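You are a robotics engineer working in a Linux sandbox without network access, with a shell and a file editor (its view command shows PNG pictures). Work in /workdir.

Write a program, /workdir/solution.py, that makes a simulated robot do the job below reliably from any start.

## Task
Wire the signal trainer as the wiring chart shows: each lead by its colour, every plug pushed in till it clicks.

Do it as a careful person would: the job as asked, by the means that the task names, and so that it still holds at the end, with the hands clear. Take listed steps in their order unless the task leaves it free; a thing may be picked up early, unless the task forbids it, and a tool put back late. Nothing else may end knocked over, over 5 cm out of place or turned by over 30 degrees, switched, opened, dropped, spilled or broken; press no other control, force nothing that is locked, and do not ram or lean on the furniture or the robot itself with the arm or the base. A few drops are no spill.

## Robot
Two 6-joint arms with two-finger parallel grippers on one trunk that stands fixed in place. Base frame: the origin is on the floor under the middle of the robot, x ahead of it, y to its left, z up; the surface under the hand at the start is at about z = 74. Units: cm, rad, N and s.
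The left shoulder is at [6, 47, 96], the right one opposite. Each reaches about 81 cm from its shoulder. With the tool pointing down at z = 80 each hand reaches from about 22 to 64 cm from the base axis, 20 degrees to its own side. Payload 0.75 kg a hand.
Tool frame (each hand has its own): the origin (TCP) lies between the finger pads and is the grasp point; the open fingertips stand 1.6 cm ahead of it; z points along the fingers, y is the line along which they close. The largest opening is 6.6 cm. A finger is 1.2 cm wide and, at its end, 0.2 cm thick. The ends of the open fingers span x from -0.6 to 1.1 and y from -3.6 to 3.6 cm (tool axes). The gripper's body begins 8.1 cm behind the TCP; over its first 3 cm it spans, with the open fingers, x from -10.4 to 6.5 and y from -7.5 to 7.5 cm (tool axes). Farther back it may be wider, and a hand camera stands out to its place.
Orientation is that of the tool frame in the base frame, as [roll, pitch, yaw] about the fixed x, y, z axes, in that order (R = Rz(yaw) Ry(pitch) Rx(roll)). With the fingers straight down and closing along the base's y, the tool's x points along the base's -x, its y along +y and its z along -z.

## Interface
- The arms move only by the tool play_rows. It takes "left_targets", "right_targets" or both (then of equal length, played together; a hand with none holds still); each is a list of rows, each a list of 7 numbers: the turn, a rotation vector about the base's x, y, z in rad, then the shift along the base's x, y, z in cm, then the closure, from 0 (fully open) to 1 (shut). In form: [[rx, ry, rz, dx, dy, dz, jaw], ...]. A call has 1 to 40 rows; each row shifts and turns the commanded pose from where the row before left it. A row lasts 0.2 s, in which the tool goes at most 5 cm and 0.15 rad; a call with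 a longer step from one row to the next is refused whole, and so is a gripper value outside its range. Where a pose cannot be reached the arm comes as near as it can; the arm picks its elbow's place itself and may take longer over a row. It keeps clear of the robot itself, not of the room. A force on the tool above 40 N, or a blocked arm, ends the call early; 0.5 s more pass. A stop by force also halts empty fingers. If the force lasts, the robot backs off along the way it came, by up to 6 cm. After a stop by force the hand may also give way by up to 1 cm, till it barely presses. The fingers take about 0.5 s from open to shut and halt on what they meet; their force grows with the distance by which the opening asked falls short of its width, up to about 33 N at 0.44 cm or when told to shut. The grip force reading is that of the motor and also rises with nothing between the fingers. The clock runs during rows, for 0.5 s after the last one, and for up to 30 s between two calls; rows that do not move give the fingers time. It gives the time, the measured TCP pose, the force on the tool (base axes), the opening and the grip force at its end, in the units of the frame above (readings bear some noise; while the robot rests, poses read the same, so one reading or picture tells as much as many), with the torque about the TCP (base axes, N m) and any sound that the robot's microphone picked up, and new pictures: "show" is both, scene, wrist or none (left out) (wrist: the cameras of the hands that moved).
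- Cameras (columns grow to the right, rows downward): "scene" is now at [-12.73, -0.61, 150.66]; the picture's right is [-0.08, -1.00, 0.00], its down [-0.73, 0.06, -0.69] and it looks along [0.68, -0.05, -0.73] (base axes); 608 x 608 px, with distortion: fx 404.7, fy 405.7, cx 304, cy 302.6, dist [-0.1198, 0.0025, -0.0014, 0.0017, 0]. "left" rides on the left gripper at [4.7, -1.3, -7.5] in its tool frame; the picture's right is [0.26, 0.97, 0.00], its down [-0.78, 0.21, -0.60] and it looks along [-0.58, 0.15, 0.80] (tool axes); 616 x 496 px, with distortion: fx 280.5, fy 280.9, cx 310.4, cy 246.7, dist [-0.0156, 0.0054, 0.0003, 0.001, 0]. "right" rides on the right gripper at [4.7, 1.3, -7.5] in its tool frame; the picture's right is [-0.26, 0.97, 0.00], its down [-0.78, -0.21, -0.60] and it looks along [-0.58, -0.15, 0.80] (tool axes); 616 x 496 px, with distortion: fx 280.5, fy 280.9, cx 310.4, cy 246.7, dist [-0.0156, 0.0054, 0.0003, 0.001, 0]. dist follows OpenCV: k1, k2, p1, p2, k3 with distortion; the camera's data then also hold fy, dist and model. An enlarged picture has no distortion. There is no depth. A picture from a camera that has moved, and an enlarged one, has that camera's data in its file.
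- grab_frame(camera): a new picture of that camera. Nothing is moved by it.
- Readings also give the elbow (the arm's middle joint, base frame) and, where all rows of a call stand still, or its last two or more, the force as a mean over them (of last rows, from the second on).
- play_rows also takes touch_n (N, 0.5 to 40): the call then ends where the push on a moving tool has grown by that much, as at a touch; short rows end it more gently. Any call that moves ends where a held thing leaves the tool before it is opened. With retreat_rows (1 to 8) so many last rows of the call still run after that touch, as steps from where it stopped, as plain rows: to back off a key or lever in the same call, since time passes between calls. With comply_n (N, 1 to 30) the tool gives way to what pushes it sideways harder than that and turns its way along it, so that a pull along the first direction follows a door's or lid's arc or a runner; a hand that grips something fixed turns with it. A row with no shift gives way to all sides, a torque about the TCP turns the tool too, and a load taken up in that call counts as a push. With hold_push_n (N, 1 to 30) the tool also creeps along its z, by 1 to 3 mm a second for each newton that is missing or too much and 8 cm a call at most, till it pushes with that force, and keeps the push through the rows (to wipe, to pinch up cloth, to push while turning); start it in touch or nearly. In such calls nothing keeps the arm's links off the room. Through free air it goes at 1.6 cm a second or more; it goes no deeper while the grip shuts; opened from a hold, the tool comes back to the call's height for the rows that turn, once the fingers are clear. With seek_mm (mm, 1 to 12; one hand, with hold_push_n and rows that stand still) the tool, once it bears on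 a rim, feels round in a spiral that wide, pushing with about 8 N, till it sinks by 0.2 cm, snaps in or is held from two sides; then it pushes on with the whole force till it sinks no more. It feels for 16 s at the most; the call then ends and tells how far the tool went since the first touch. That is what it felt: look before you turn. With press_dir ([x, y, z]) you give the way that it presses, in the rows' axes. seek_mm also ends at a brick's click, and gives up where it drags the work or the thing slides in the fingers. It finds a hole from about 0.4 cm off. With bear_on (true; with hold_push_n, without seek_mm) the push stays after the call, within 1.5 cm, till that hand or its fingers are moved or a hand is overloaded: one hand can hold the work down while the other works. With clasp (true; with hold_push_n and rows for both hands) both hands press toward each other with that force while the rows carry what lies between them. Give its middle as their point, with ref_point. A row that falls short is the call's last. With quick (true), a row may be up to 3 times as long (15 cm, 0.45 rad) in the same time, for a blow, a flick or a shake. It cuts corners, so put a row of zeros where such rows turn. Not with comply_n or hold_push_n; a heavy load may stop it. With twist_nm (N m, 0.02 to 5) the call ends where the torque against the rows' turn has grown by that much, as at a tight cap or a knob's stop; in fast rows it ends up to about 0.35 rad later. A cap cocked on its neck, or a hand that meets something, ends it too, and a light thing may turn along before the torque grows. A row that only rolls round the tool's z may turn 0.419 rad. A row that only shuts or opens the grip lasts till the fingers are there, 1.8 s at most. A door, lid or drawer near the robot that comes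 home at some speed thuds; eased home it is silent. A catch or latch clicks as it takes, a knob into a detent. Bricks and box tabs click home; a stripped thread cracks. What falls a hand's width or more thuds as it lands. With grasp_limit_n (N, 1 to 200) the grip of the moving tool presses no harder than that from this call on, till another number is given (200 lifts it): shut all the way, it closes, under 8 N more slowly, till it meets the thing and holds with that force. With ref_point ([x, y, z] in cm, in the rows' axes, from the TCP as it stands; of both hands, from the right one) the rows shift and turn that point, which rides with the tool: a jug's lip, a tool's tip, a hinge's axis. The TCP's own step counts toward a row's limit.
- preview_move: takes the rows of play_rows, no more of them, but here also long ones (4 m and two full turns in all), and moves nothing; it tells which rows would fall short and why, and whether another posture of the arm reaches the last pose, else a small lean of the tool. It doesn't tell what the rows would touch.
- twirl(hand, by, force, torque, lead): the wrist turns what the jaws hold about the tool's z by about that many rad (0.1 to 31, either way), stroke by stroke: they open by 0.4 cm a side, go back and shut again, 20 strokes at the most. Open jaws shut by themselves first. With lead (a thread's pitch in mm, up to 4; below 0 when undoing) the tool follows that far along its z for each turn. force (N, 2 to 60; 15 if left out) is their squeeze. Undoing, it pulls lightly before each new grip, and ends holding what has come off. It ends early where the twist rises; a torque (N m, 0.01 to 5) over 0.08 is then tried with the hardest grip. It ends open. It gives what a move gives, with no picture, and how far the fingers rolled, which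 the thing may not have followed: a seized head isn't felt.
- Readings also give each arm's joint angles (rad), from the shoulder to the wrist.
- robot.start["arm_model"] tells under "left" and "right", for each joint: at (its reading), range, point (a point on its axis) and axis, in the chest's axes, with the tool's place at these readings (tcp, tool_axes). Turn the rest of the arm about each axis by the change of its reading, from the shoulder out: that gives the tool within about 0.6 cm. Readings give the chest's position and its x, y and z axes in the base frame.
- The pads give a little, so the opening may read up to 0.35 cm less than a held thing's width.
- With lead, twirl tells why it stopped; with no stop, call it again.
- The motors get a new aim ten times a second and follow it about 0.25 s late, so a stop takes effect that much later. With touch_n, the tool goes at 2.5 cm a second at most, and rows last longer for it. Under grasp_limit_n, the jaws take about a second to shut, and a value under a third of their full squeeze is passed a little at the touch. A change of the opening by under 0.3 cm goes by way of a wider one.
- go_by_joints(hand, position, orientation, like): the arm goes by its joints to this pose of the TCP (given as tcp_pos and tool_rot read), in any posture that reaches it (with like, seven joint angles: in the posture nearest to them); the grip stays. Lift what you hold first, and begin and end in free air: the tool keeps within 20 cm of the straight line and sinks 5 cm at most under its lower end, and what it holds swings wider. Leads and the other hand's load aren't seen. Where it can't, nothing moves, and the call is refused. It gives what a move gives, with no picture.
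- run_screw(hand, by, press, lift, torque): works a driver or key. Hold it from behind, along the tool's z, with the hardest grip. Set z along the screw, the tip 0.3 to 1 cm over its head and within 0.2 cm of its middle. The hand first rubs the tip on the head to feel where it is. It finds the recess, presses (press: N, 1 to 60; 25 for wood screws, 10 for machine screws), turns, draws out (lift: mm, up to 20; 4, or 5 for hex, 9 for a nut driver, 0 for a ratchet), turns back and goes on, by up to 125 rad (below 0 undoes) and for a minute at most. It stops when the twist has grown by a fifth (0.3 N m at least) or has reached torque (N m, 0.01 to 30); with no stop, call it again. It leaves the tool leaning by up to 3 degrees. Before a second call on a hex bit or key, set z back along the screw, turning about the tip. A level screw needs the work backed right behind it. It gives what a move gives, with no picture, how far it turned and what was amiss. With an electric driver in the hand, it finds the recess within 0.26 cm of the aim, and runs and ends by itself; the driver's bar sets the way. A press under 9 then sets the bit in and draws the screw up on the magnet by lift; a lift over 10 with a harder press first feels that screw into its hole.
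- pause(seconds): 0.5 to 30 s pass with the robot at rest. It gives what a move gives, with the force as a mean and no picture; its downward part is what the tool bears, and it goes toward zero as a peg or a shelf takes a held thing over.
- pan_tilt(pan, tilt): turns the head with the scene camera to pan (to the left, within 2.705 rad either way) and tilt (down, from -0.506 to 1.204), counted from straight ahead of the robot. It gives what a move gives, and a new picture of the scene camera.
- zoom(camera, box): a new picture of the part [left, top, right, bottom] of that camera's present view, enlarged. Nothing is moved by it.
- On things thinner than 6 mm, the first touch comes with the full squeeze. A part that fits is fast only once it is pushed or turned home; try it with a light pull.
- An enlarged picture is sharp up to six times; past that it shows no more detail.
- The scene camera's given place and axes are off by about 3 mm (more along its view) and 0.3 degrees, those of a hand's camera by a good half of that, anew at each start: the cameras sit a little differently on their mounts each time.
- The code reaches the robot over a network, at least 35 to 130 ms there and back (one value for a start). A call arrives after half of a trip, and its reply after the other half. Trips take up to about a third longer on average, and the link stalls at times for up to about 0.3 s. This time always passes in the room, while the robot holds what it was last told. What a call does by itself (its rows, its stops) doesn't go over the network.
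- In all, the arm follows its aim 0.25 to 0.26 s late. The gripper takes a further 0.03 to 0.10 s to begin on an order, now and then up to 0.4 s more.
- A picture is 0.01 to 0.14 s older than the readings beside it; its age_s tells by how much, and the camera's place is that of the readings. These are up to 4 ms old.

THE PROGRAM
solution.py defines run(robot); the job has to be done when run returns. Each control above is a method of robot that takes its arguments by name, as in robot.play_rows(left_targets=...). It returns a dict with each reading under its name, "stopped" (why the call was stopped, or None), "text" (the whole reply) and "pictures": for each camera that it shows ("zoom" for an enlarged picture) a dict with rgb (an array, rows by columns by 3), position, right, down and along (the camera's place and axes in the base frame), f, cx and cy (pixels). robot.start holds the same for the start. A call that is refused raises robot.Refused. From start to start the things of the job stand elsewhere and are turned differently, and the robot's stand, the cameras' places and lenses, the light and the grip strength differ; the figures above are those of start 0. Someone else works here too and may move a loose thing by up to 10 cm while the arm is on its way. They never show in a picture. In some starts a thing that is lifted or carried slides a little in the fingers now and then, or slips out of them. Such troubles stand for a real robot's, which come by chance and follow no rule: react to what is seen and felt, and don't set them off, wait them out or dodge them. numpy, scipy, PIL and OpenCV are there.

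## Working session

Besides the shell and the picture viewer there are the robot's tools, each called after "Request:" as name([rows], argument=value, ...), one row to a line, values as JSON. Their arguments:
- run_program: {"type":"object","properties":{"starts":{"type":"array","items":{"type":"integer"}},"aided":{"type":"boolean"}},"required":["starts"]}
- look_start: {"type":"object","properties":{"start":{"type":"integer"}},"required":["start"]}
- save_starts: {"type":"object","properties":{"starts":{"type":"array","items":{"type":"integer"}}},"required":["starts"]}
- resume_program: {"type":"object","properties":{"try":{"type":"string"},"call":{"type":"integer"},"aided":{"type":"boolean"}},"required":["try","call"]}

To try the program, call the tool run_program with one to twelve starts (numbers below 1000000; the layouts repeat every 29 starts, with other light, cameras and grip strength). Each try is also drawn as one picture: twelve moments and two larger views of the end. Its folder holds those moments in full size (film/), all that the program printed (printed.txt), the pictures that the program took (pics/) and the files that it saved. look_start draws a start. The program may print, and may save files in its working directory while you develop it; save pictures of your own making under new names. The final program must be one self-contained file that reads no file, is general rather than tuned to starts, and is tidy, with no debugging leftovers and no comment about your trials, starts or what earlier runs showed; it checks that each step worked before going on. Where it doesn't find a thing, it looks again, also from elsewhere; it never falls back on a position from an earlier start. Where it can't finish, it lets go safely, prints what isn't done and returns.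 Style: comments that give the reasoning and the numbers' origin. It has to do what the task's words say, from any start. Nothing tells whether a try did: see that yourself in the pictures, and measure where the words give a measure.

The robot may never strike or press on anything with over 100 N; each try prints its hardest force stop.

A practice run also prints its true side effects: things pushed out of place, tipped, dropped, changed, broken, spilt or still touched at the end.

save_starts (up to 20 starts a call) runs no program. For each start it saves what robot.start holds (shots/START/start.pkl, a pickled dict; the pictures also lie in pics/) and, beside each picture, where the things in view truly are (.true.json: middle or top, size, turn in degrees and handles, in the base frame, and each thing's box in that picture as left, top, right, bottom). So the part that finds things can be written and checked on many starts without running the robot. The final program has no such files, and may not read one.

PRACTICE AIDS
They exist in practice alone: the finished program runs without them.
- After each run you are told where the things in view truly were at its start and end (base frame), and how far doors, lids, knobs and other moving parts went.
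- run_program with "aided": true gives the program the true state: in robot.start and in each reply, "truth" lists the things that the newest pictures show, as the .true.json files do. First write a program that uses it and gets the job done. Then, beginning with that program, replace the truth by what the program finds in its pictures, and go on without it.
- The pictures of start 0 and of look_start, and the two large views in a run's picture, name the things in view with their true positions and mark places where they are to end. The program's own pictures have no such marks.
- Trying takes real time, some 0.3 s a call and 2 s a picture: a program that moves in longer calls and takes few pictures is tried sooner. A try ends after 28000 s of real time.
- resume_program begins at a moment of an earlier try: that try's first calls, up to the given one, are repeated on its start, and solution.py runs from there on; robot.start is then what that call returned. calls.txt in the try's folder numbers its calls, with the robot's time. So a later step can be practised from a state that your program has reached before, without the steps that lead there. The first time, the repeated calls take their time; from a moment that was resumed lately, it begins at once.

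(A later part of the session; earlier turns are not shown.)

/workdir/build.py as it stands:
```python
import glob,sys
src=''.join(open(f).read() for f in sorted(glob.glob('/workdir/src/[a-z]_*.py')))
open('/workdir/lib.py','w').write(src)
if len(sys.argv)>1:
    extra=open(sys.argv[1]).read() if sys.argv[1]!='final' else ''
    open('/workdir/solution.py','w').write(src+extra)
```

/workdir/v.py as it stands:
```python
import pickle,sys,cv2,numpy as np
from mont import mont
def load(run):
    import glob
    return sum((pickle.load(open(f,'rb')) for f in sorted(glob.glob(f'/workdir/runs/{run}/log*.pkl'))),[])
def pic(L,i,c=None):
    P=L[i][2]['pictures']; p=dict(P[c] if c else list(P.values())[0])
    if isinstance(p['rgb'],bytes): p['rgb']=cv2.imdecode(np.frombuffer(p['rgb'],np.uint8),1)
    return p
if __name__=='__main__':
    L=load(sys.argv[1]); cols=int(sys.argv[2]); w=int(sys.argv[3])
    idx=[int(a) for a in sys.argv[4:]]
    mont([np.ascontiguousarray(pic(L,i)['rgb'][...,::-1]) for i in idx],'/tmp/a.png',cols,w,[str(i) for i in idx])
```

```bash
cd /workdir; cat src/f_arm.py; cat dev.py
```

```text
# ---------------------------------------------------------------- the arms

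WIDEST = 6.6
# How far waist, shoulder and elbow trail their command before they move, measured in small steps.
PLAY = np.array([0.003, 0.014, 0.006])
# Torque for each rad that the command leads waist, shoulder, elbow, forearm and wrist, in N cm,
# from how the force reading grows when the hand is held back.
STIFFNESS = (5500, 26000, 22000, 2000, 9000)
Posture = namedtuple("Posture", "angles axes pivots forearm stretch bend droop roll")


class Setback(Exception):
    """A step did not work; the job looks again and goes on from what it sees."""


class Link:
    """The robot, with its newest readings."""

    def __init__(self, robot):
        self.robot, self.state, self.heard = robot, dict(robot.start), ""

    def call(self, name, **arguments):
        try:
            reply = getattr(self.robot, name)(**arguments)
        except self.robot.Refused as refusal:
            raise Setback(f"{name} was refused: {refusal}") from refusal
        self.state.update(reply)
        self.heard += f" {reply['heard']}" if "heard" in reply else ""
        return reply

    def look(self, camera):
        return Picture(self.call("grab_frame", camera=camera)["pictures"][camera])

    def zoom(self, camera, box):
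        return Picture(self.call("zoom", camera=camera, box=box)["pictures"]["zoom"])


class Arm:
    def __init__(self, link, side):
        self.link, self.side, self.outward = link, side, 1 if side == "left" else -1
        start = link.state
        model = start["arm_model"][side]
        chest = Pose(start["chest position"], np.array(start["chest axes"]).T)
        shoulder, elbow, wrist, tcp = chest.out([*np.array(model["point"])[[1, 3, 5]], model["tcp"]])
        self.shoulder = shoulder
        self.upper, self.fore, self.hand = np.linalg.norm([elbow - shoulder, wrist - elbow, tcp - wrist], axis=1)
        self.lens = Picture(start["pictures"][side])
        self.mount = self.pose.inverse() @ self.lens.pose
        self.asked = WIDEST
        self.slack = np.zeros(3)     # how far the command leads the first three joints
        self.held = None             # the pose of the plug in the fingers, in the tool's frame

    @property
    def pose(self):
        state = self.link.state
        return Pose(state[f"{self.side}_tcp_pos"], Rotation.from_euler("xyz", state[f"{self.side}_tool_rot"]).as_matrix())

    @property
    def opening(self):
        return self.link.state[f"{self.side}_opening"]

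    @property
    def force(self):
        return np.array(self.link.state[f"{self.side}_ft_force"])

    def posture(self, pose):
        """How the arm stands, elbow up, with its tool at a pose."""
        tool = pose.R[:, 2]
        span = pose.p - self.hand * tool - self.shoulder
        stretch = np.linalg.norm(span)
        ahead = unit(span * [1, 1, 0])
        across = np.array([ahead[1], -ahead[0], 0])
        rise = np.arcsin(span[2] / stretch)
        upper, fore = (rise + sign * np.arccos(np.clip((a * a + stretch ** 2 - b * b) / (2 * a * stretch), -1, 1))
                       for sign, a, b in ((1, self.upper, self.fore), (-1, self.fore, self.upper)))
        elbow = self.shoulder + self.upper * (np.cos(upper) * ahead + np.sin(upper) * UP)
        forearm, under = np.cos(fore) * ahead + np.sin(fore) * UP, np.sin(fore) * ahead - np.cos(fore) * UP
        return Posture(angles=np.array([np.arctan2(ahead[1], ahead[0]), upper, fore - upper]),
                       axes=np.array([UP, across, across]), pivots=np.array([self.shoulder, self.shoulder, elbow]),
                       forearm=forearm, stretch=stretch, bend=np.arccos(np.clip(tool @ forearm, -1, 1)), droop=tool @ under,
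                       roll=np.arctan2(forearm @ pose.R[:, 1], -forearm @ pose.R[:, 0]))

    def strain(self, pose):
        """0 for an easy pose, 1 at the limit of what the arm is asked to do.

        The limits leave room for what the hand's camera corrects: the wrist reaches 60.6 cm, bends
        by 2.2, rolls by 3.05 either way, and flips over where it is straight."""
        posture = self.posture(pose)
        return max(0, (posture.stretch - 49) / 7.5, (30 - posture.stretch) / 8, (0.5 - posture.droop) / 0.33,
                   (posture.bend - 1.8) / 0.28, (abs(posture.roll) - 2.55) / 0.33)

    def leading(self, pose, force, point):
        """Where the command has to be for the tool, held at a pose, to put a force on a point.

        The waist is far softer than the rest.  A command that simply lay ahead of the tool would
        push along the line from the shoulder instead, and jam a pin in its hole."""
        posture, wrist = self.posture(pose), pose.p - self.hand * pose.R[:, 2]
        axes = [*posture.axes, posture.forearm, unit(np.cross(posture.forearm, pose.R[:, 2]))]
        for axis, pivot, stiffness in reversed(list(zip(axes, [*posture.pivots, wrist, wrist], STIFFNESS))):
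            lead = turn(axis * (np.cross(point - pivot, force) @ axis) / stiffness)
            pose = Pose(pivot + lead @ (pose.p - pivot), lead @ pose.R)
        return pose

    def way(self, start, goal, speed):
        """Poses, a row apart, along a straight line; the hand rolls the way that its joint allows."""
        axis = np.cross(start.R[:, 2], goal.R[:, 2])
        swing = axis / max(np.linalg.norm(axis), 1e-9) * np.arctan2(np.linalg.norm(axis), start.R[:, 2] @ goal.R[:, 2])

        def at(part, twist):
            return Pose(start.p + part * (goal.p - start.p), turn(part * swing) @ start.R @ turn(part * twist * UP))

        rolls = np.unwrap([self.posture(at(part, 0)).roll for part in np.linspace(0, 1, 7)])
        twist = self.posture(goal).roll - rolls[-1]
        rows = max(np.linalg.norm(goal.p - start.p) / speed, np.hypot(np.linalg.norm(swing), twist) / 0.13)
        # Long ways begin and end with half steps, so that the soft joints do not swing past.
        steps = np.r_[0.5, np.ones(int(rows)), 0.5] if rows > 1 else np.ones(1)
        return [at(part, twist) for part in np.cumsum(steps) / steps.sum()]

    def rows(self, goals, speed):
        """The rows through these poses, and the turn of the first three joints that ends them."""
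        poses = [self.pose]
        for goal in goals:
            poses += self.way(poses[-1], goal, speed)
        rows = rows_through(poses)
        end = self.posture(poses[-1])
        last = end.angles - self.posture(poses[max(len(poses) - 6, 0)]).angles
        # A joint has to be led by its play before it follows, so that much is added to the way.
        extra = np.where(abs(last) > 0.001 + PLAY / 4, PLAY * np.sign(last) - self.slack, 0)
        lead = np.r_[extra @ end.axes, extra @ np.cross(end.axes, poses[-1].p - end.pivots)]
        rows[:5] += lead / min(len(rows), 5)
        return rows, last, extra

    def move(self, *goals, speed, opening=None):
        """Go through these poses; speed is in cm a row."""
        if opening is not None:
            self.asked = opening
        before = self.posture(self.pose).angles
        rows, last, extra = self.rows(goals, speed)
        for row in range(0, len(rows), 40):
            self.play(rows[row:row + 40])
        now = self.posture(self.pose).angles
        if len(rows) > 5:
            self.slack = np.where(abs(last) > 0.003, PLAY * np.sign(last), self.slack + extra)
        else:
            went = now - before
            self.slack = np.where(abs(went) > 0.002, PLAY * np.sign(went), np.clip(self.slack + extra + last - went, -PLAY, PLAY))

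    def play(self, rows):
        jaw = 1 - self.asked / WIDEST
        reply = self.link.call("play_rows", **{f"{self.side}_targets": [[*map(float, row), jaw] for row in rows]})
        if reply["stopped"]:
            raise Setback(f"the {self.side} hand was stopped: {reply['stopped']}")

    def lower(self, goals):
        """Go down through these poses until the fingers meet something, then take the weight off them.

        Going down through free air the upward force reads under 6 N; it grows by 16 N a cm."""
        for goal in goals:
            self.move(goal, speed=0.6)
            trace("  lower", goal.p - self.pose.p, self.force)
            if self.force[2] > 9.5:
                self.play([[0, 0, 0, *(UP * (self.force[2] - 4) / 16)]])
                break

    def grip(self, opening):
        self.asked = opening
        self.play(np.zeros((1, 6)))

    def view(self, points, least):
        """An enlarged picture of the hand's camera that holds these points."""
        lens = copy.copy(self.lens)
        lens.pose = self.pose @ self.mount
        return self.link.zoom(self.side, lens.box_round(points, least * np.array([1, lens.height / lens.width])))

    def hides(self, picture):
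        """What the fingers cover in a picture of this hand's camera."""
        return finger_mask(picture, self.pose, self.opening)


import pickle, traceback, time
np.set_printoptions(precision=2, suppress=True, linewidth=200)
LOG = []
OUT = open('trace.txt', 'w')
_call = Link.call
def logged(self, name, **k):
    r = _call(self, name, **k)
    r2 = {a: b for a, b in r.items()}
    if 'pictures' in r2:
        r2['pictures'] = {c: {**p, 'rgb': cv2.imencode('.png', np.ascontiguousarray(p['rgb']))[1].tobytes()} for c, p in r['pictures'].items()}
    LOG.append((name, k, r2))
    if r.get('heard') and r['heard'] != 'snap': trace('HEARD', r['heard'])
    return r
Link.call = logged
def trace(*items):
    print(f'[{len(LOG)-1}]', *(np.round(item, 2) if isinstance(item, (np.ndarray, float)) else item for item in items), file=OUT, flush=True)

_run = run
def run(robot):
    LOG.append(('start', {}, robot.start))
    try:
        _run(robot)
    except Exception:
        traceback.print_exc(file=OUT); print('CRASH')
    finally:
        OUT.flush()
        for part in range(0, len(LOG), 200):
            pickle.dump(LOG[part:part + 200], open(f'log{part // 200:02d}.pkl', 'wb'))
```

```bash
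cd /workdir; sed -i 's/^MOST_STEPS = 4/MOST_STEPS = 26/' src/h_job.py; python3 build.py dev.py; python3 build.py; python3 undef.py; grep -n MOST_STEPS solution.py
```

```text
undefined {}
unused []
long lines [(1067, 132), (1078, 141), (1155, 162), (1156, 139), (1158, 133), (1468, 136), (1541, 179)]
1165:MOST_STEPS = 26
1563:        for steps_left in range(MOST_STEPS, -1, -1):
```

Request:
run_program(starts=[1,6,8,9,10,16,11,12,14,15,17,18], aided=true)

```text
start 1: the program ran to its end; ended at 724 s after 424 calls; force stops 0; side effects: none; picture: runs/017_start1/film.png
truly, at the start (base frame, cm): yellow lead middle [25.7, -2.5, 74.3]; yellow plug middle [27.6, 19.5, 74.6], turned -55.0 degrees; yellow plug middle [23.5, -24.3, 74.6], turned -57.0 degrees; black lead middle [37.1, -6.7, 74.3]; black plug middle [31.6, 14.4, 74.6], turned -37.0 degrees; black plug middle [40.2, -28.4, 74.6], turned -55.0 degrees; red lead middle [35.9, -5.6, 74.4]; red plug middle [36.2, 15.9, 74.6], turned 29.0 degrees; red plug middle [33.5, -27.2, 74.6], turned -147.0 degrees; green lead middle [45.8, 10.1, 74.3]; green plug middle [47.1, 32.1, 74.6], turned -61.0 degrees; green plug middle [44.2, -11.8, 74.6], turned -57.0 degrees; blue lead middle [50.2, -7.4, 74.3]; blue plug middle [50.6, 14.6, 74.6], turned -51.0 degrees; blue plug middle [51.6, -29.3, 74.6], turned -56.0 degrees; flat card box lid flap middle [40.5, 42.2, 74.1], turned to 0.0 degrees (shut 90.0, open 0.0)
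truly, at the end (base frame, cm): yellow lead middle [40.8, 11.1, 75.8]; yellow plug middle [52.5, 9.3, 77.6], turned -88.0 degrees; yellow plug middle [52.5, 15.7, 77.6], turned -90.0 degrees; black lead middle [40.6, -17.3, 75.8]; black plug middle [52.4, -19.9, 77.6], turned -98.0 degrees; black plug middle [52.5, -13.5, 77.6], turned -50.0 degrees; red lead middle [42.0, 15.8, 75.7]; red plug middle [52.5, 4.8, 77.6], turned -89.0 degrees; red plug middle [52.5, 28.1, 77.6], turned -87.0 degrees; green lead middle [41.8, -16.0, 75.7]; green plug middle [52.5, -26.1, 77.6], turned -93.0 degrees; green plug middle [52.4, -4.5, 77.6], turned -90.0 degrees; blue lead middle [41.7, 10.5, 75.7]; blue plug middle [52.4, 0.3, 77.6], turned -90.0 degrees; blue plug middle [52.5, 21.9, 77.6], turned -90.0 degrees; solenoid coil middle [37.7, -39.8, 76.1], turned -93.0 degrees
truly, parts that move: flat card box lid flap turns from 90 (shut) to 0 (open) degrees: 0 at the start, 0 to 0 on the way, 0 at the end; flat card box right lid wing turns from 90 (shut) to 0 (open) degrees: 0 at the start, 0 to 0 on the way, 0 at the end
Setback: the fingers closed to 0.01 cm on the black plug.
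All leads are wired.

start 6: the program ran to its end; ended at 867 s after 458 calls; force stops 0; side effects: none; picture: runs/017_start6/film.png
truly, at the start (base frame, cm): yellow lead middle [29.4, -9.0, 74.3]; yellow plug middle [23.8, 11.9, 74.6], turned 4.0 degrees; yellow plug middle [31.7, -30.7, 74.6], turned -59.0 degrees; black lead middle [27.6, 2.6, 74.4]; black plug middle [28.0, 24.5, 74.6], turned -50.0 degrees; black plug middle [27.8, -19.2, 74.6], turned -167.0 degrees; red lead middle [38.6, 11.5, 74.3]; red plug middle [38.1, 33.5, 74.6], turned -92.0 degrees; red plug middle [38.8, -10.5, 74.6], turned -50.0 degrees; green lead middle [46.0, 9.2, 74.3]; green plug middle [49.4, 30.9, 74.6], turned -73.0 degrees; green plug middle [41.3, -12.4, 74.6], turned -59.0 degrees; blue lead middle [45.0, -5.5, 74.3]; blue plug middle [49.4, 16.1, 74.6], turned -113.0 degrees; blue plug middle [41.0, -27.2, 74.6], turned -74.0 degrees; solenoid coil middle [37.7, -39.8, 76.1], turned -93.0 degrees
truly, at the end (base frame, cm): yellow lead middle [40.8, 11.0, 75.8]; yellow plug middle [52.5, 9.3, 77.6], turned -88.0 degrees; yellow plug middle [52.4, 15.7, 77.6], turned -79.0 degrees; black lead middle [40.7, -17.5, 75.8]; black plug middle [52.5, -19.9, 77.6], turned -100.0 degrees; black plug middle [52.5, -13.5, 77.6], turned -93.0 degrees; red lead middle [42.1, 15.8, 75.6]; red plug middle [52.5, 4.8, 77.6], turned -90.0 degrees; red plug middle [52.5, 28.1, 77.6], turned -91.0 degrees; green lead middle [41.8, -15.9, 75.7]; green plug middle [52.5, -26.1, 77.6], turned -90.0 degrees; green plug middle [52.5, -4.5, 77.6], turned -90.0 degrees; blue lead middle [41.7, 10.4, 75.8]; blue plug middle [52.5, 0.3, 77.6], turned -88.0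 degrees; blue plug middle [52.5, 21.9, 77.6], turned -89.0 degrees; solenoid coil middle [37.7, -39.8, 76.1], turned -93.0 degrees
truly, parts that move: flat card box right lid wing turns from 90 (shut) to 0 (open) degrees: 0 at the start, 0 to 0 on the way, 0 at the end; flat card box lid flap turns from 90 (shut) to 0 (open) degrees: 0 at the start, 0 to 0 on the way, 0 at the end
All leads are wired.

start 8: the program ran to its end; ended at 864 s after 465 calls; force stops 0; side effects: none; picture: runs/017_start8/film.png
truly, at the start (base frame, cm): yellow lead middle [29.4, 0.9, 74.4]; yellow plug middle [27.7, 22.8, 74.7], turned -84.0 degrees; yellow plug middle [30.4, -21.0, 74.6], turned 28.0 degrees; black lead middle [28.5, 15.9, 74.3]; black plug middle [26.2, 37.8, 74.6], turned -4.0 degrees; black plug middle [30.6, -5.9, 74.7], turned -83.0 degrees; red lead middle [37.8, 10.2, 74.3]; red plug middle [38.0, 32.2, 74.6], turned -94.0 degrees; red plug middle [37.3, -11.8, 74.6], turned -52.0 degrees; green lead middle [42.6, 5.0, 74.3]; green plug middle [42.0, 27.0, 74.6], turned -62.0 degrees; green plug middle [42.8, -17.0, 74.6], turned -59.0 degrees; blue lead middle [50.4, 2.9, 74.3]; blue plug middle [50.5, 24.9, 74.6], turned -63.0 degrees; blue plug middle [50.0, -19.1, 74.6], turned -67.0 degrees; solenoid coil middle [37.7, -34.8, 76.1], turned -93.0 degrees
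truly, at the end (base frame, cm): yellow lead middle [40.8, 16.1, 75.9]; yellow plug middle [52.5, 14.3, 77.6], turned 102.0 degrees; yellow plug middle [52.5, 20.7, 77.6], turned -80.0 degrees; black lead middle [40.7, -12.4, 75.8]; black plug middle [52.5, -14.9, 77.6], turned -99.0 degrees; black plug middle [52.5, -8.5, 77.6], turned -92.0 degrees; red lead middle [42.0, 20.9, 75.8]; red plug middle [52.4, 9.8, 77.6], turned -91.0 degrees; red plug middle [52.5, 33.1, 77.6], turned -87.0 degrees; green lead middle [41.6, -10.5, 75.9]; green plug middle [52.5, -21.1, 77.6], turned -88.0 degrees; green plug middle [52.4, 0.5, 77.6], turned -90.0 degrees; blue lead middle [41.8, 15.5, 75.6]; blue plug middle [52.5, 5.3, 77.6], turned -89.0 degrees; blue plug middle [52.5, 26.9, 77.6], turned -88.0 degrees; silencer middle [32.0, -50.5, 77.4], turned 90.0 degrees
truly, parts that move: flat card box lid flap turns from 90 (shut) to 0 (open) degrees: 0 at the start, 0 to 0 on the way, 0 at the end
Setback: the hand's camera does not find the socket.
All leads are wired.

start 9: the program ran to its end; ended at 1012 s after 545 calls; force stops 0; side effects: none; picture: runs/017_start9/film.png
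truly, at the start (base frame, cm): yellow lead middle [33.4, -3.4, 74.3]; yellow plug middle [34.5, 18.6, 74.6], turned -38.0 degrees; yellow plug middle [31.9, -25.4, 74.6], turned -40.0 degrees; black lead middle [31.5, 4.4, 74.3]; black plug middle [32.0, 26.4, 74.6], turned -69.0 degrees; black plug middle [28.9, -17.4, 74.6], turned -57.0 degrees; red lead middle [37.4, -1.6, 74.3]; red plug middle [38.9, 20.3, 74.6], turned -97.0 degrees; red plug middle [35.6, -23.6, 74.6], turned -56.0 degrees; green lead middle [47.6, -2.4, 74.4]; green plug middle [44.0, 19.3, 74.7], turned -83.0 degrees; green plug middle [50.9, -24.1, 74.6], turned -6.0 degrees; blue lead middle [47.2, 16.0, 74.3]; blue plug middle [49.6, 37.8, 74.6], turned -54.0 degrees; blue plug middle [44.6, -5.8, 74.6], turned -122.0 degrees; solenoid coil middle [37.7, -34.8, 76.1], turned -93.0 degrees
truly, at the end (base frame, cm): yellow lead middle [40.8, 16.3, 75.7]; yellow plug middle [52.5, 14.3, 77.6], turned -85.0 degrees; yellow plug middle [52.5, 20.7, 77.6], turned -89.0 degrees; black lead middle [40.7, -12.4, 75.8]; black plug middle [52.5, -14.9, 77.6], turned -145.0 degrees; black plug middle [52.5, -8.5, 77.6], turned -92.0 degrees; red lead middle [42.2, 20.3, 76.2]; red plug middle [52.4, 33.1, 77.6], turned 93.0 degrees; red plug middle [52.5, 9.8, 77.6], turned 90.0 degrees; green lead middle [41.8, -10.9, 75.7]; green plug middle [52.4, -21.1, 77.6], turned -99.0 degrees; green plug middle [52.5, 0.5, 77.6], turned -90.0 degrees; blue lead middle [41.8, 15.4, 75.7]; blue plug middle [52.5, 5.3, 77.6], turned -89.0 degrees; blue plug middle [52.5, 26.9, 77.6], turned -88.0 degrees; silencer middle [32.0, -50.5, 77.4], turned 90.0 degrees
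truly, parts that move: flat card box lid flap turns from 90 (shut) to 0 (open) degrees: 0 at the start, 0 to 0 on the way, 0 at the end
Setback: the red plug does not show where it should.
All leads are wired.

start 10: the program ran to its end; ended at 841 s after 428 calls; force stops 1, the hardest at 40 N; side effects: none; picture: runs/017_start10/film.png
truly, at the start (base frame, cm): yellow lead middle [26.1, 5.1, 74.3]; yellow plug middle [26.8, 27.1, 74.6], turned -52.0 degrees; yellow plug middle [24.9, -16.9, 74.6], turned -55.0 degrees; black lead middle [34.0, 11.2, 74.3]; black plug middle [34.9, 33.2, 74.6], turned -64.0 degrees; black plug middle [32.8, -10.8, 74.6], turned -53.0 degrees; red lead middle [37.8, -5.7, 74.4]; red plug middle [41.9, 15.8, 74.9], turned 171.0 degrees; red plug middle [37.6, -27.6, 74.6], turned -1.0 degrees; green lead middle [41.4, -1.2, 74.3]; green plug middle [40.8, 20.8, 74.7], turned 90.0 degrees; green plug middle [41.7, -23.2, 74.6], turned -37.0 degrees; blue lead middle [47.9, 9.2, 74.3]; blue plug middle [46.1, 31.1, 74.6], turned -58.0 degrees; blue plug middle [49.5, -12.7, 74.6], turned -62.0 degrees; flat card box lid flap middle [40.5, 42.2, 74.1], turned to 0.0 degrees (shut 90.0, open 0.0)
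truly, at the end (base frame, cm): yellow lead middle [40.7, 11.1, 75.8]; yellow plug middle [52.4, 9.3, 77.6], turned -86.0 degrees; yellow plug middle [52.5, 15.7, 77.6], turned -100.0 degrees; black lead middle [40.6, -17.3, 75.7]; black plug middle [52.5, -19.9, 77.6], turned -80.0 degrees; black plug middle [52.5, -13.5, 77.6], turned -175.0 degrees; red lead middle [42.1, 15.9, 75.7]; red plug middle [52.5, 4.8, 77.6], turned -90.0 degrees; red plug middle [52.5, 28.1, 77.6], turned -90.0 degrees; green lead middle [41.8, -15.9, 75.6]; green plug middle [52.5, -26.1, 77.6], turned -94.0 degrees; green plug middle [52.4, -4.5, 77.6], turned -90.0 degrees; blue lead middle [41.7, 10.4, 75.6]; blue plug middle [52.4, 0.3, 77.6], turned -90.0 degrees; blue plug middle [52.5, 21.9, 77.6], turned -88.0 degrees; solenoid coil middle [37.7, -39.8, 76.1], turned -93.0 degrees
truly, parts that move: flat card box lid flap turns from 90 (shut) to 0 (open) degrees: 0 at the start, 0 to 0 on the way, 0 at the end; flat card box right lid wing turns from 90 (shut) to 0 (open) degrees: 0 at the start, 0 to 0 on the way, 0 at the end
Setback: the left hand was stopped: stopped in row 3 (left hand): the force on the tool passed its limit at 40 N (the readings are from after the stop); the commanded pose is now the measured one.
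All leads are wired.

start 16: the program ran to its end; ended at 1638 s after 802 calls; force stops 1, the hardest at 40 N; side effects: none; picture: runs/017_start16/film.png
truly, at the start (base frame, cm): yellow lead middle [27.4, -24.1, 74.3]; yellow plug middle [26.5, -2.1, 74.6], turned -48.0 degrees; yellow plug middle [28.0, -46.0, 74.6], turned -50.0 degrees; black lead middle [39.4, -18.4, 74.4]; black plug middle [31.2, 1.6, 74.6], turned -21.0 degrees; black plug middle [43.4, -39.9, 74.6], turned -33.0 degrees; red lead middle [35.1, -13.1, 74.3]; red plug middle [35.5, 8.7, 74.6], turned -87.0 degrees; red plug middle [33.6, -34.9, 74.6], turned -65.0 degrees; green lead middle [46.6, 0.6, 74.3]; green plug middle [40.4, 21.7, 74.6], turned -47.0 degrees; green plug middle [52.5, -20.6, 74.6], turned -44.0 degrees; blue lead middle [48.3, -19.3, 74.3]; blue plug middle [45.2, 2.5, 74.6], turned -55.0 degrees; blue plug middle [51.0, -41.1, 74.6], turned -59.0 degrees; solenoid coil middle [37.7, -49.8, 76.1], turned -93.0 degrees
truly, at the end (base frame, cm): yellow lead middle [40.8, 1.2, 75.5]; yellow plug middle [52.5, -0.7, 77.6], turned 86.0 degrees; yellow plug middle [52.4, 5.7, 77.6], turned -90.0 degrees; black lead middle [42.7, -20.9, 75.8]; black plug middle [52.4, -29.9, 77.6], turned 90.0 degrees; black plug middle [52.4, -23.5, 77.6], turned 91.0 degrees; red lead middle [41.9, 5.8, 76.1]; red plug middle [52.5, -5.2, 77.6], turned -90.0 degrees; red plug middle [52.4, 18.1, 77.6], turned -87.0 degrees; green lead middle [44.2, -21.0, 76.6]; green plug middle [52.4, -36.1, 77.6], turned -88.0 degrees; green plug middle [52.3, -14.5, 77.6], turned 94.0 degrees; blue lead middle [27.5, -1.4, 74.4]; blue plug middle [36.7, 13.0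, 74.6], turned 49.0 degrees; blue plug middle [39.2, -9.3, 74.6], turned -156.0 degrees; flat card box right lid wing middle [29.8, 41.7, 74.1], turned to 0.0 degrees (shut 90.0, open 0.0)
truly, parts that move: flat card box right lid wing turns from 90 (shut) to 0 (open) degrees: 0 at the start, 0 to 0 on the way, 0 at the end; flat card box lid flap turns from 90 (shut) to 0 (open) degrees: 0 at the start, 0 to 0 on the way, 0 at the end
Setback: the right hand was stopped: stopped in row 3 (right hand): the held thing left the tool; the commanded pose is now the measured one.
Setback: the right hand was stopped: stopped in row 4 (right hand): the arm was blocked; the commanded pose is now the measured one.
Setback: the left hand was stopped: stopped in row 3 (left hand): the arm was blocked; the commanded pose is now the measured one.
While letting go, the left hand was stopped: stopped in row 4 (left hand): the force on the tool passed its limit at 40 N (the readings are from after the stop); the commanded pose is now the measured one.
Setback: the right hand was stopped: stopped in row 4 (right hand): the arm was blocked; the commanded pose is now the measured one.
Not done: these leads still have a plug out: blue.

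start 11: the program ran to its end; ended at 773 s after 430 calls; force stops 0; side effects: none; picture: runs/017_start11/film.png
truly, at the start (base frame, cm): yellow lead middle [23.7, -2.4, 74.3]; yellow plug middle [24.4, 19.5, 74.6], turned -52.0 degrees; yellow plug middle [22.6, -24.4, 74.6], turned -54.0 degrees; black lead middle [32.0, 10.6, 74.3]; black plug middle [35.1, 32.3, 74.6], turned -61.0 degrees; black plug middle [28.2, -11.0, 74.6], turned -86.0 degrees; red lead middle [35.6, -2.2, 74.3]; red plug middle [32.9, 19.6, 74.7], turned -85.0 degrees; red plug middle [37.9, -24.2, 74.6], turned 46.0 degrees; green lead middle [47.3, 14.0, 74.3]; green plug middle [53.0, 35.2, 74.6], turned -68.0 degrees; green plug middle [41.3, -7.1, 74.6], turned -105.0 degrees; blue lead middle [49.3, -0.1, 74.4]; blue plug middle [44.3, 21.2, 74.7], turned -74.0 degrees; blue plug middle [53.0, -21.6, 74.6], turned -15.0 degrees; solenoid coil middle [37.7, -39.8, 76.1], turned -93.0 degrees
truly, at the end (base frame, cm): yellow lead middle [40.8, 11.1, 75.9]; yellow plug middle [52.4, 9.3, 77.6], turned -90.0 degrees; yellow plug middle [52.5, 15.7, 77.6], turned -84.0 degrees; black lead middle [40.7, -17.4, 75.8]; black plug middle [52.5, -19.9, 77.6], turned -102.0 degrees; black plug middle [52.4, -13.5, 77.6], turned 36.0 degrees; red lead middle [42.0, 15.8, 75.7]; red plug middle [52.5, 4.8, 77.6], turned -90.0 degrees; red plug middle [52.5, 28.1, 77.6], turned -87.0 degrees; green lead middle [41.8, -15.8, 75.7]; green plug middle [52.5, -26.1, 77.6], turned -92.0 degrees; green plug middle [52.5, -4.5, 77.6], turned -90.0 degrees; blue lead middle [41.8, 10.4, 75.7]; blue plug middle [52.5, 0.3, 77.6], turned -90.0 degrees; blue plug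 middle [52.4, 21.9, 77.6], turned -87.0 degrees; solenoid coil middle [37.7, -39.8, 76.1], turned -93.0 degrees
truly, parts that move: flat card box right lid wing turns from 90 (shut) to 0 (open) degrees: 0 at the start, 0 to 0 on the way, 0 at the end; flat card box lid flap turns from 90 (shut) to 0 (open) degrees: 0 at the start, 0 to 0 on the way, 0 at the end
All leads are wired.

start 12: the program ran to its end; ended at 823 s after 434 calls; force stops 0; side effects: none; picture: runs/017_start12/film.png
truly, at the start (base frame, cm): yellow lead middle [27.9, -10.8, 74.3]; yellow plug middle [29.8, 11.1, 74.6], turned -55.0 degrees; yellow plug middle [25.6, -32.7, 74.6], turned -58.0 degrees; black lead middle [30.8, -1.6, 74.3]; black plug middle [30.9, 20.4, 74.6], turned -64.0 degrees; black plug middle [30.4, -23.6, 74.6], turned -61.0 degrees; red lead middle [35.6, -1.7, 74.3]; red plug middle [34.4, 20.2, 74.6], turned -90.0 degrees; red plug middle [36.5, -23.7, 74.6], turned -49.0 degrees; green lead middle [45.0, 11.6, 74.4]; green plug middle [38.6, 32.7, 74.6], turned 64.0 degrees; green plug middle [52.2, -9.2, 74.7], turned -68.0 degrees; blue lead middle [49.2, 2.0, 74.3]; blue plug middle [45.3, 23.6, 74.6], turned -59.0 degrees; blue plug middle [52.7, -19.7, 74.6], turned 45.0 degrees; solenoid coil middle [37.7, -39.8, 76.1], turned -93.0 degrees
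truly, at the end (base frame, cm): yellow lead middle [40.8, 11.0, 75.9]; yellow plug middle [52.5, 9.3, 77.6], turned -88.0 degrees; yellow plug middle [52.4, 15.7, 77.6], turned -85.0 degrees; black lead middle [40.6, -17.5, 75.8]; black plug middle [52.5, -19.9, 77.6], turned -91.0 degrees; black plug middle [52.4, -13.5, 77.6], turned -111.0 degrees; red lead middle [42.0, 15.8, 75.8]; red plug middle [52.4, 4.8, 77.6], turned -90.0 degrees; red plug middle [52.5, 28.1, 77.6], turned -87.0 degrees; green lead middle [41.8, -15.9, 75.6]; green plug middle [52.5, -26.1, 77.6], turned -92.0 degrees; green plug middle [52.5, -4.5, 77.6], turned -91.0 degrees; blue lead middle [41.7, 10.5, 75.7]; blue plug middle [52.4, 0.3, 77.6], turned -90.0 degrees; blue plug middle [52.5, 21.9, 77.6], turned -89.0 degrees; solenoid coil middle [37.7, -39.8, 76.1], turned -93.0 degrees
truly, parts that move: flat card box right lid wing turns from 90 (shut) to 0 (open) degrees: 0 at the start, 0 to 0 on the way, 0 at the end; flat card box lid flap turns from 90 (shut) to 0 (open) degrees: 0 at the start, 0 to 0 on the way, 0 at the end
All leads are wired.

start 14: the program ran to its end; ended at 748 s after 429 calls; force stops 0; side effects: none; picture: runs/017_start14/film.png
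truly, at the start (base frame, cm): yellow lead middle [24.0, 10.9, 74.3]; yellow plug middle [24.3, 32.8, 74.6], turned -51.0 degrees; yellow plug middle [23.3, -11.1, 74.6], turned -53.0 degrees; black lead middle [43.4, -7.3, 74.3]; black plug middle [44.6, 14.7, 74.6], turned -27.0 degrees; black plug middle [42.0, -29.2, 74.6], turned -91.0 degrees; red lead middle [33.8, -3.1, 74.3]; red plug middle [33.0, 18.9, 74.6], turned -92.0 degrees; red plug middle [34.2, -25.1, 74.6], turned -50.0 degrees; green lead middle [43.0, 10.2, 74.3]; green plug middle [42.6, 32.1, 74.6], turned -33.0 degrees; green plug middle [46.6, -11.2, 74.7], turned -71.0 degrees; blue lead middle [49.8, 10.4, 74.3]; blue plug middle [49.7, 32.4, 74.6], turned -62.0 degrees; blue plug middle [49.6, -11.6, 74.6], turned -67.0 degrees; solenoid coil middle [37.7, -39.8, 76.1], turned -93.0 degrees
truly, at the end (base frame, cm): yellow lead middle [40.8, 11.1, 75.9]; yellow plug middle [52.5, 9.3, 77.6], turned -91.0 degrees; yellow plug middle [52.5, 15.7, 77.6], turned -83.0 degrees; black lead middle [40.7, -17.4, 75.8]; black plug middle [52.5, -19.9, 77.6], turned -98.0 degrees; black plug middle [52.5, -13.5, 77.6], turned -84.0 degrees; red lead middle [42.0, 15.8, 75.8]; red plug middle [52.4, 4.8, 77.6], turned -91.0 degrees; red plug middle [52.5, 28.1, 77.6], turned -85.0 degrees; green lead middle [41.8, -16.0, 75.7]; green plug middle [52.5, -26.1, 77.6], turned -91.0 degrees; green plug middle [52.5, -4.5, 77.6], turned -90.0 degrees; blue lead middle [41.7, 10.5, 75.7]; blue plug middle [52.4, 0.4, 77.6], turned -90.0 degrees; blue plug middle [52.4, 21.9, 77.6], turned -86.0 degrees; solenoid coil middle [37.7, -39.8, 76.1], turned -93.0 degrees
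truly, parts that move: flat card box right lid wing turns from 90 (shut) to 0 (open) degrees: 0 at the start, 0 to 0 on the way, 0 at the end; flat card box lid flap turns from 90 (shut) to 0 (open) degrees: 0 at the start, 0 to 0 on the way, 0 at the end
All leads are wired.

start 15: the simulator could not run this start; take another

start 17: the simulator could not run this start; take another

start 18: the program ran to its end; ended at 1045 s after 533 calls; force stops 0; side effects: none; picture: runs/017_start18/film.png
truly, at the start (base frame, cm): yellow lead middle [24.7, 4.3, 74.3]; yellow plug middle [22.7, 26.2, 74.6], turned -45.0 degrees; yellow plug middle [26.4, -17.6, 74.6], turned -47.0 degrees; black lead middle [33.6, 17.2, 74.3]; black plug middle [35.5, 39.1, 74.6], turned -69.0 degrees; black plug middle [31.4, -4.7, 74.6], turned -65.0 degrees; red lead middle [46.4, 15.4, 74.3]; red plug middle [45.1, 37.3, 74.6], turned -103.0 degrees; red plug middle [45.0, -6.5, 74.6], turned -42.0 degrees; green lead middle [43.0, -4.1, 74.3]; green plug middle [44.2, 17.8, 74.6], turned -60.0 degrees; green plug middle [41.5, -26.1, 74.6], turned -61.0 degrees; blue lead middle [50.3, -1.2, 74.3]; blue plug middle [53.1, 20.7, 74.6], turned -69.0 degrees; blue plug middle [47.2, -22.9, 74.6], turned -74.0 degrees; solenoid coil middle [37.7, -34.8, 76.1], turned -93.0 degrees
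truly, at the end (base frame, cm): yellow lead middle [40.7, 16.6, 75.8]; yellow plug middle [52.5, 14.3, 77.6], turned 96.0 degrees; yellow plug middle [52.5, 20.7, 77.6], turned -82.0 degrees; black lead middle [40.7, -12.3, 75.8]; black plug middle [52.5, -14.9, 77.6], turned -101.0 degrees; black plug middle [52.5, -8.5, 77.6], turned -91.0 degrees; red lead middle [42.1, 20.9, 75.6]; red plug middle [52.5, 9.8, 77.6], turned -90.0 degrees; red plug middle [52.4, 33.1, 77.6], turned -88.0 degrees; green lead middle [41.8, -11.0, 75.7]; green plug middle [52.5, -21.1, 77.6], turned -91.0 degrees; green plug middle [52.5, 0.5, 77.6], turned -89.0 degrees; blue lead middle [41.8, 15.3, 75.8]; blue plug middle [52.5, 5.3, 77.6], turned -91.0 degrees; blue plug middle [52.5, 26.9, 77.6], turned -85.0 degrees; silencer middle [32.0, -50.5, 77.4], turned 90.0 degrees
truly, parts that move: flat card box lid flap turns from 90 (shut) to 0 (open) degrees: 0 at the start, 0 to 0 on the way, 0 at the end
All leads are wired.
```

```bash
cd /workdir; grep -n "PLAN\|SETBACK\|HEARD\|PLUGS" runs/017_start16/trace.txt | cut -c1-230; python3 sc.py 4 017_start16
```

```text
2:[11] PLUGS red:0.89(34 -35 -90),0.88(35 8 90) blue:0.94(51 -42 -80),0.80(45 2 100) yellow:0.94(26 -3 90),0.93(28 -46 -90) green:0.91(52 -21 -70),0.88(40 21 110) black:0.69(31 1 120),0.67(43 -40 -80)
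3:[11] PLAN Direct black [ 43.25 -40.5   74.65] -80.0 right [1.   0.49 0.   0.  ] cost 1.29 9.64 8 0.17
36:[54] PLUGS red:0.89(34 -35 -90),0.88(35 8 90) blue:0.94(51 -42 -80),0.80(45 2 100) yellow:0.94(26 -3 90),0.93(28 -46 -90) green:0.90(52 -21 -70),0.88(40 21 110) black:0.67(36 -32 -50)
37:[54] PLAN Direct black [ 35.88 -32.    74.65] -50.0 right [1.   0.49 0.   0.  ] cost 1.55 -18.45 9 0.26
70:[95] PLUGS red:0.89(34 -35 -90),0.88(35 8 90) blue:0.94(51 -42 -80),0.81(45 2 100) yellow:0.94(26 -3 90),0.93(28 -46 -90) green:0.90(52 -21 -70),0.88(40 21 110)
71:[95] PLAN Relay green [ 52.38 -21.12  74.65] -70.0 right [ 0.    0.26 -0.17 -2.7 ] cost 2.18 9.63 [ 42.75 -15.09  74.65] -34.3 0.0
90:[119] PLUGS red:0.88(34 -35 -90),0.76(35 8 90) blue:0.94(51 -42 -80),0.92(45 2 100) yellow:0.94(26 -3 90),0.93(28 -46 -90) green:0.93(42 18 60),0.89(43 -14 -20)
91:[119] PLAN Direct green [ 43.12 -14.5   74.65] -20.0 right [1.   0.49 0.   0.  ] cost 1.26 6.93 6 0.09
126:[162] PLUGS red:0.89(35 8 90),0.75(34 -35 -90) blue:0.94(51 -42 -80),0.92(45 2 100) yellow:0.93(26 -3 90),0.93(28 -46 -90) green:0.78(36 -37 -60)
127:[162] PLAN Direct green [ 36.12 -37.    74.65] -60.0 right [1.   0.49 0.   0.  ] cost 2.81 -17.19 10 0.26
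159:[200] PLUGS red:0.89(33 -35 -90),0.89(35 8 90) blue:0.93(51 -42 -80),0.92(45 2 100) yellow:0.94(26 -3 90),0.93(28 -46 -90)
160:[200] PLAN Relay blue [45.    1.75 74.65] 100.0 left [ 1.   -0.26  0.17  0.  ] cost 1.74 8.6 [40.72 13.81 74.65] 34.4 0.0
179:[222] PLUGS red:0.89(33 -35 -90),0.77(35 8 90) blue:0.93(40 13 40),0.86(46 -26 -70) yellow:0.94(26 -3 90),0.93(28 -46 -90)
180:[222] PLAN Relay blue [40.25 12.88 74.65] 40.0 left [1. 0. 0. 0.] cost 0.52 10.31 [40.72 13.81 74.65] 34.4 0.0
201:[246] PLUGS red:0.89(33 -35 -90),0.75(35 8 90) blue:0.94(40 12 40),0.92(46 -26 -60) yellow:0.94(26 -3 90),0.93(28 -46 -90)
202:[246] PLAN Relay blue [40.   12.5  74.65] 40.0 left [0. 0. 0. 0.] cost 0.53 12.08 [40.72 13.81 74.65] 34.4 0.0
224:[271] PLUGS red:0.89(33 -35 -90),0.75(35 8 90) blue:0.92(40 13 40),0.90(46 -26 -60) yellow:0.94(26 -3 90),0.94(28 -46 -90)
225:[271] PLAN Relay blue [ 45.5  -25.75  74.65] -60.0 right [1. 0. 0. 0.] cost 1.31 13.29 [ 40.75 -12.79  74.65] -34.3 0.0
246:[295] PLUGS red:0.90(33 -35 -90),0.77(35 8 90) blue:0.93(40 14 40),0.66(41 -15 -20) yellow:0.92(28 -46 -90),0.82(26 -3 90)
247:[295] PLAN Relay blue [ 41.38 -15.38  74.65] -20.0 right [ 1.   0.   0.  -3.5] cost 2.92 15.26 [ 42.74 -10.29  74.65] -5.7 0.0
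257:[307] SETBACK the right hand was stopped: stopped in row 3 (right hand): the held thing left the tool; the commanded pose is now the measured one
263:[312] PLUGS red:0.89(33 -35 -90),0.77(35 8 90) blue:0.94(40 14 40),0.74(40 -16 -20) yellow:0.92(28 -46 -90),0.86(26 -3 90)
264:[312] PLAN Direct yellow [ 27.75 -46.38  74.65] -90.0 right [1.   0.49 0.17 0.  ] cost 3.22 16.66 2 -0.44
296:[350] PLUGS red:0.89(33 -35 -90),0.79(35 8 90) blue:0.93(40 14 40),0.75(40 -16 -20) yellow:0.85(26 -20 -80)
297:[350] PLAN Direct yellow [ 26.12 -20.38  74.65] -80.0 right [1.   0.49 0.35 0.  ] cost 1.78 -18.22 3 -0.26
333:[390] PLUGS red:0.89(33 -35 -90),0.76(35 8 90) blue:0.94(40 14 40),0.75(40 -16 -20)
334:[390] PLAN Relay blue [ 40.5  -16.38  74.65] -20.0 right [ 0.   0.   0.  -3.5] cost 3.01 17.23 [ 42.74 -10.29  74.65] -5.7 0.0
347:[406] SETBACK the right hand was stopped: stopped in row 4 (right hand): the arm was blocked; the commanded pose is now the measured one
357:[414] PLUGS red:0.89(33 -35 -90),0.86(35 8 90) blue:0.94(40 15 20),0.76(42 -14 -20)
358:[414] PLAN Direct red [35.38  8.   74.65] 90.0 left [1.   0.49 0.17 0.  ] cost 3.31 13.03 4 0.52
388:[452] SETBACK the left hand was stopped: stopped in row 3 (left hand): the arm was blocked; the commanded pose is now the measured one
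389:[453] HEARD pop
390:[453] SETBACK in recover the left hand was stopped: stopped in row 4 (left hand): the force on the tool passed its limit at 40 N (the readings are from after the stop); the commanded pose is now the measured one
405:[466] PLUGS red:0.90(24 17 50),0.88(40 -10 -20) blue:0.89(40 15 10),0.87(41 -15 -30)
406:[466] PLAN Direct red [ 39.5  -10.12  74.65] -20.0 left [ 1.    0.49  0.17 -0.6 ] cost 3.61 14.5 4 0.52
449:[513] PLUGS red:0.86(28 17 70) blue:0.94(40 16 30),0.79(41 -15 -20)
450:[513] PLAN Direct red [28.12 16.62 74.65] 70.0 left [ 1.    0.49 -0.17  0.  ] cost 0.3 -19.7 0 -0.09
487:[552] PLUGS blue:0.94(40 16 30),0.80(41 -15 -20)
488:[552] PLAN Relay blue [39.88 15.75 74.65] 30.0 left [0. 0. 0. 0.] cost 0.65 20.39 [38.71 16.31 74.65] 34.4 0.0
512:[575] PLUGS blue:0.96(38 15 30),0.83(41 -15 -20)
513:[575] PLAN Relay blue [ 41.38 -14.88  74.65] -20.0 right [1.  0.  0.  0.9] cost 2.48 21.36 [ 36.74 -10.3   74.65] -34.3 0.0
525:[590] SETBACK the right hand was stopped: stopped in row 4 (right hand): the arm was blocked; the commanded pose is now the measured one
541:[602] PLUGS blue:0.94(38 16 30),0.81(42 -15 -20)
542:[602] PLAN Relay blue [ 41.62 -14.88  74.65] -20.0 right [1. 0. 0. 0.] cost 1.33 27.74 [40.74 -7.79 74.65] -5.7 0.0
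568:[627] PLUGS blue:0.94(39 16 10),0.88(41 -7 0)
569:[627] PLAN Relay blue [40.75 -7.38 74.65] 0.0 right [1.   0.26 0.   0.  ] cost 1.03 13.12 [40.74 -7.79 74.65] -5.7 0.0
596:[653] PLUGS blue:0.95(38 16 10),0.94(40 -7 0)
597:[653] PLAN Relay blue [40.12 -7.   74.65] 0.0 right [0.   0.26 0.   0.  ] cost 1.06 14.92 [40.74 -7.79 74.65] -5.7 0.0
624:[679] PLUGS blue:0.94(38 16 10),0.93(40 -7 0)
625:[679] PLAN Relay blue [40.38 -7.   74.65] 0.0 right [1.   0.26 0.   0.  ] cost 1.05 21.33 [40.74 -7.79 74.65] -5.7 0.0
651:[704] PLUGS blue:0.93(41 -7 0),0.93(39 16 10)
652:[704] PLAN Relay blue [38.62 15.88 74.65] 10.0 left [1. 0. 0. 0.] cost 0.62 28.24 [38.71 16.31 74.65] 34.4 0.0
677:[728] PLUGS blue:0.87(38 15 20),0.86(41 -7 10)
678:[728] PLAN Relay blue [40.62 -7.   74.65] 10.0 right [0.   0.26 0.   0.  ] cost 1.05 28.88 [40.74 -7.79 74.65] -5.7 0.0
704:[753] PLUGS blue:0.94(38 15 20),0.89(40 -7 0)
705:[753] PLAN Relay blue [40.38 -7.25 74.65] 0.0 left [ 1.    0.49  0.17 -0.9 ] cost 3.6 40.0 [40.74 -7.79 74.65] -5.7 0.31
732:[778] PLUGS blue:0.97(38 15 20),0.94(39 -10 -10)
733:[778] PLAN Relay blue [38.   14.88 74.65] 20.0 left [0. 0. 0. 0.] cost 0.64 41.57 [36.72 13.8  74.65] 34.4 0.0
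```

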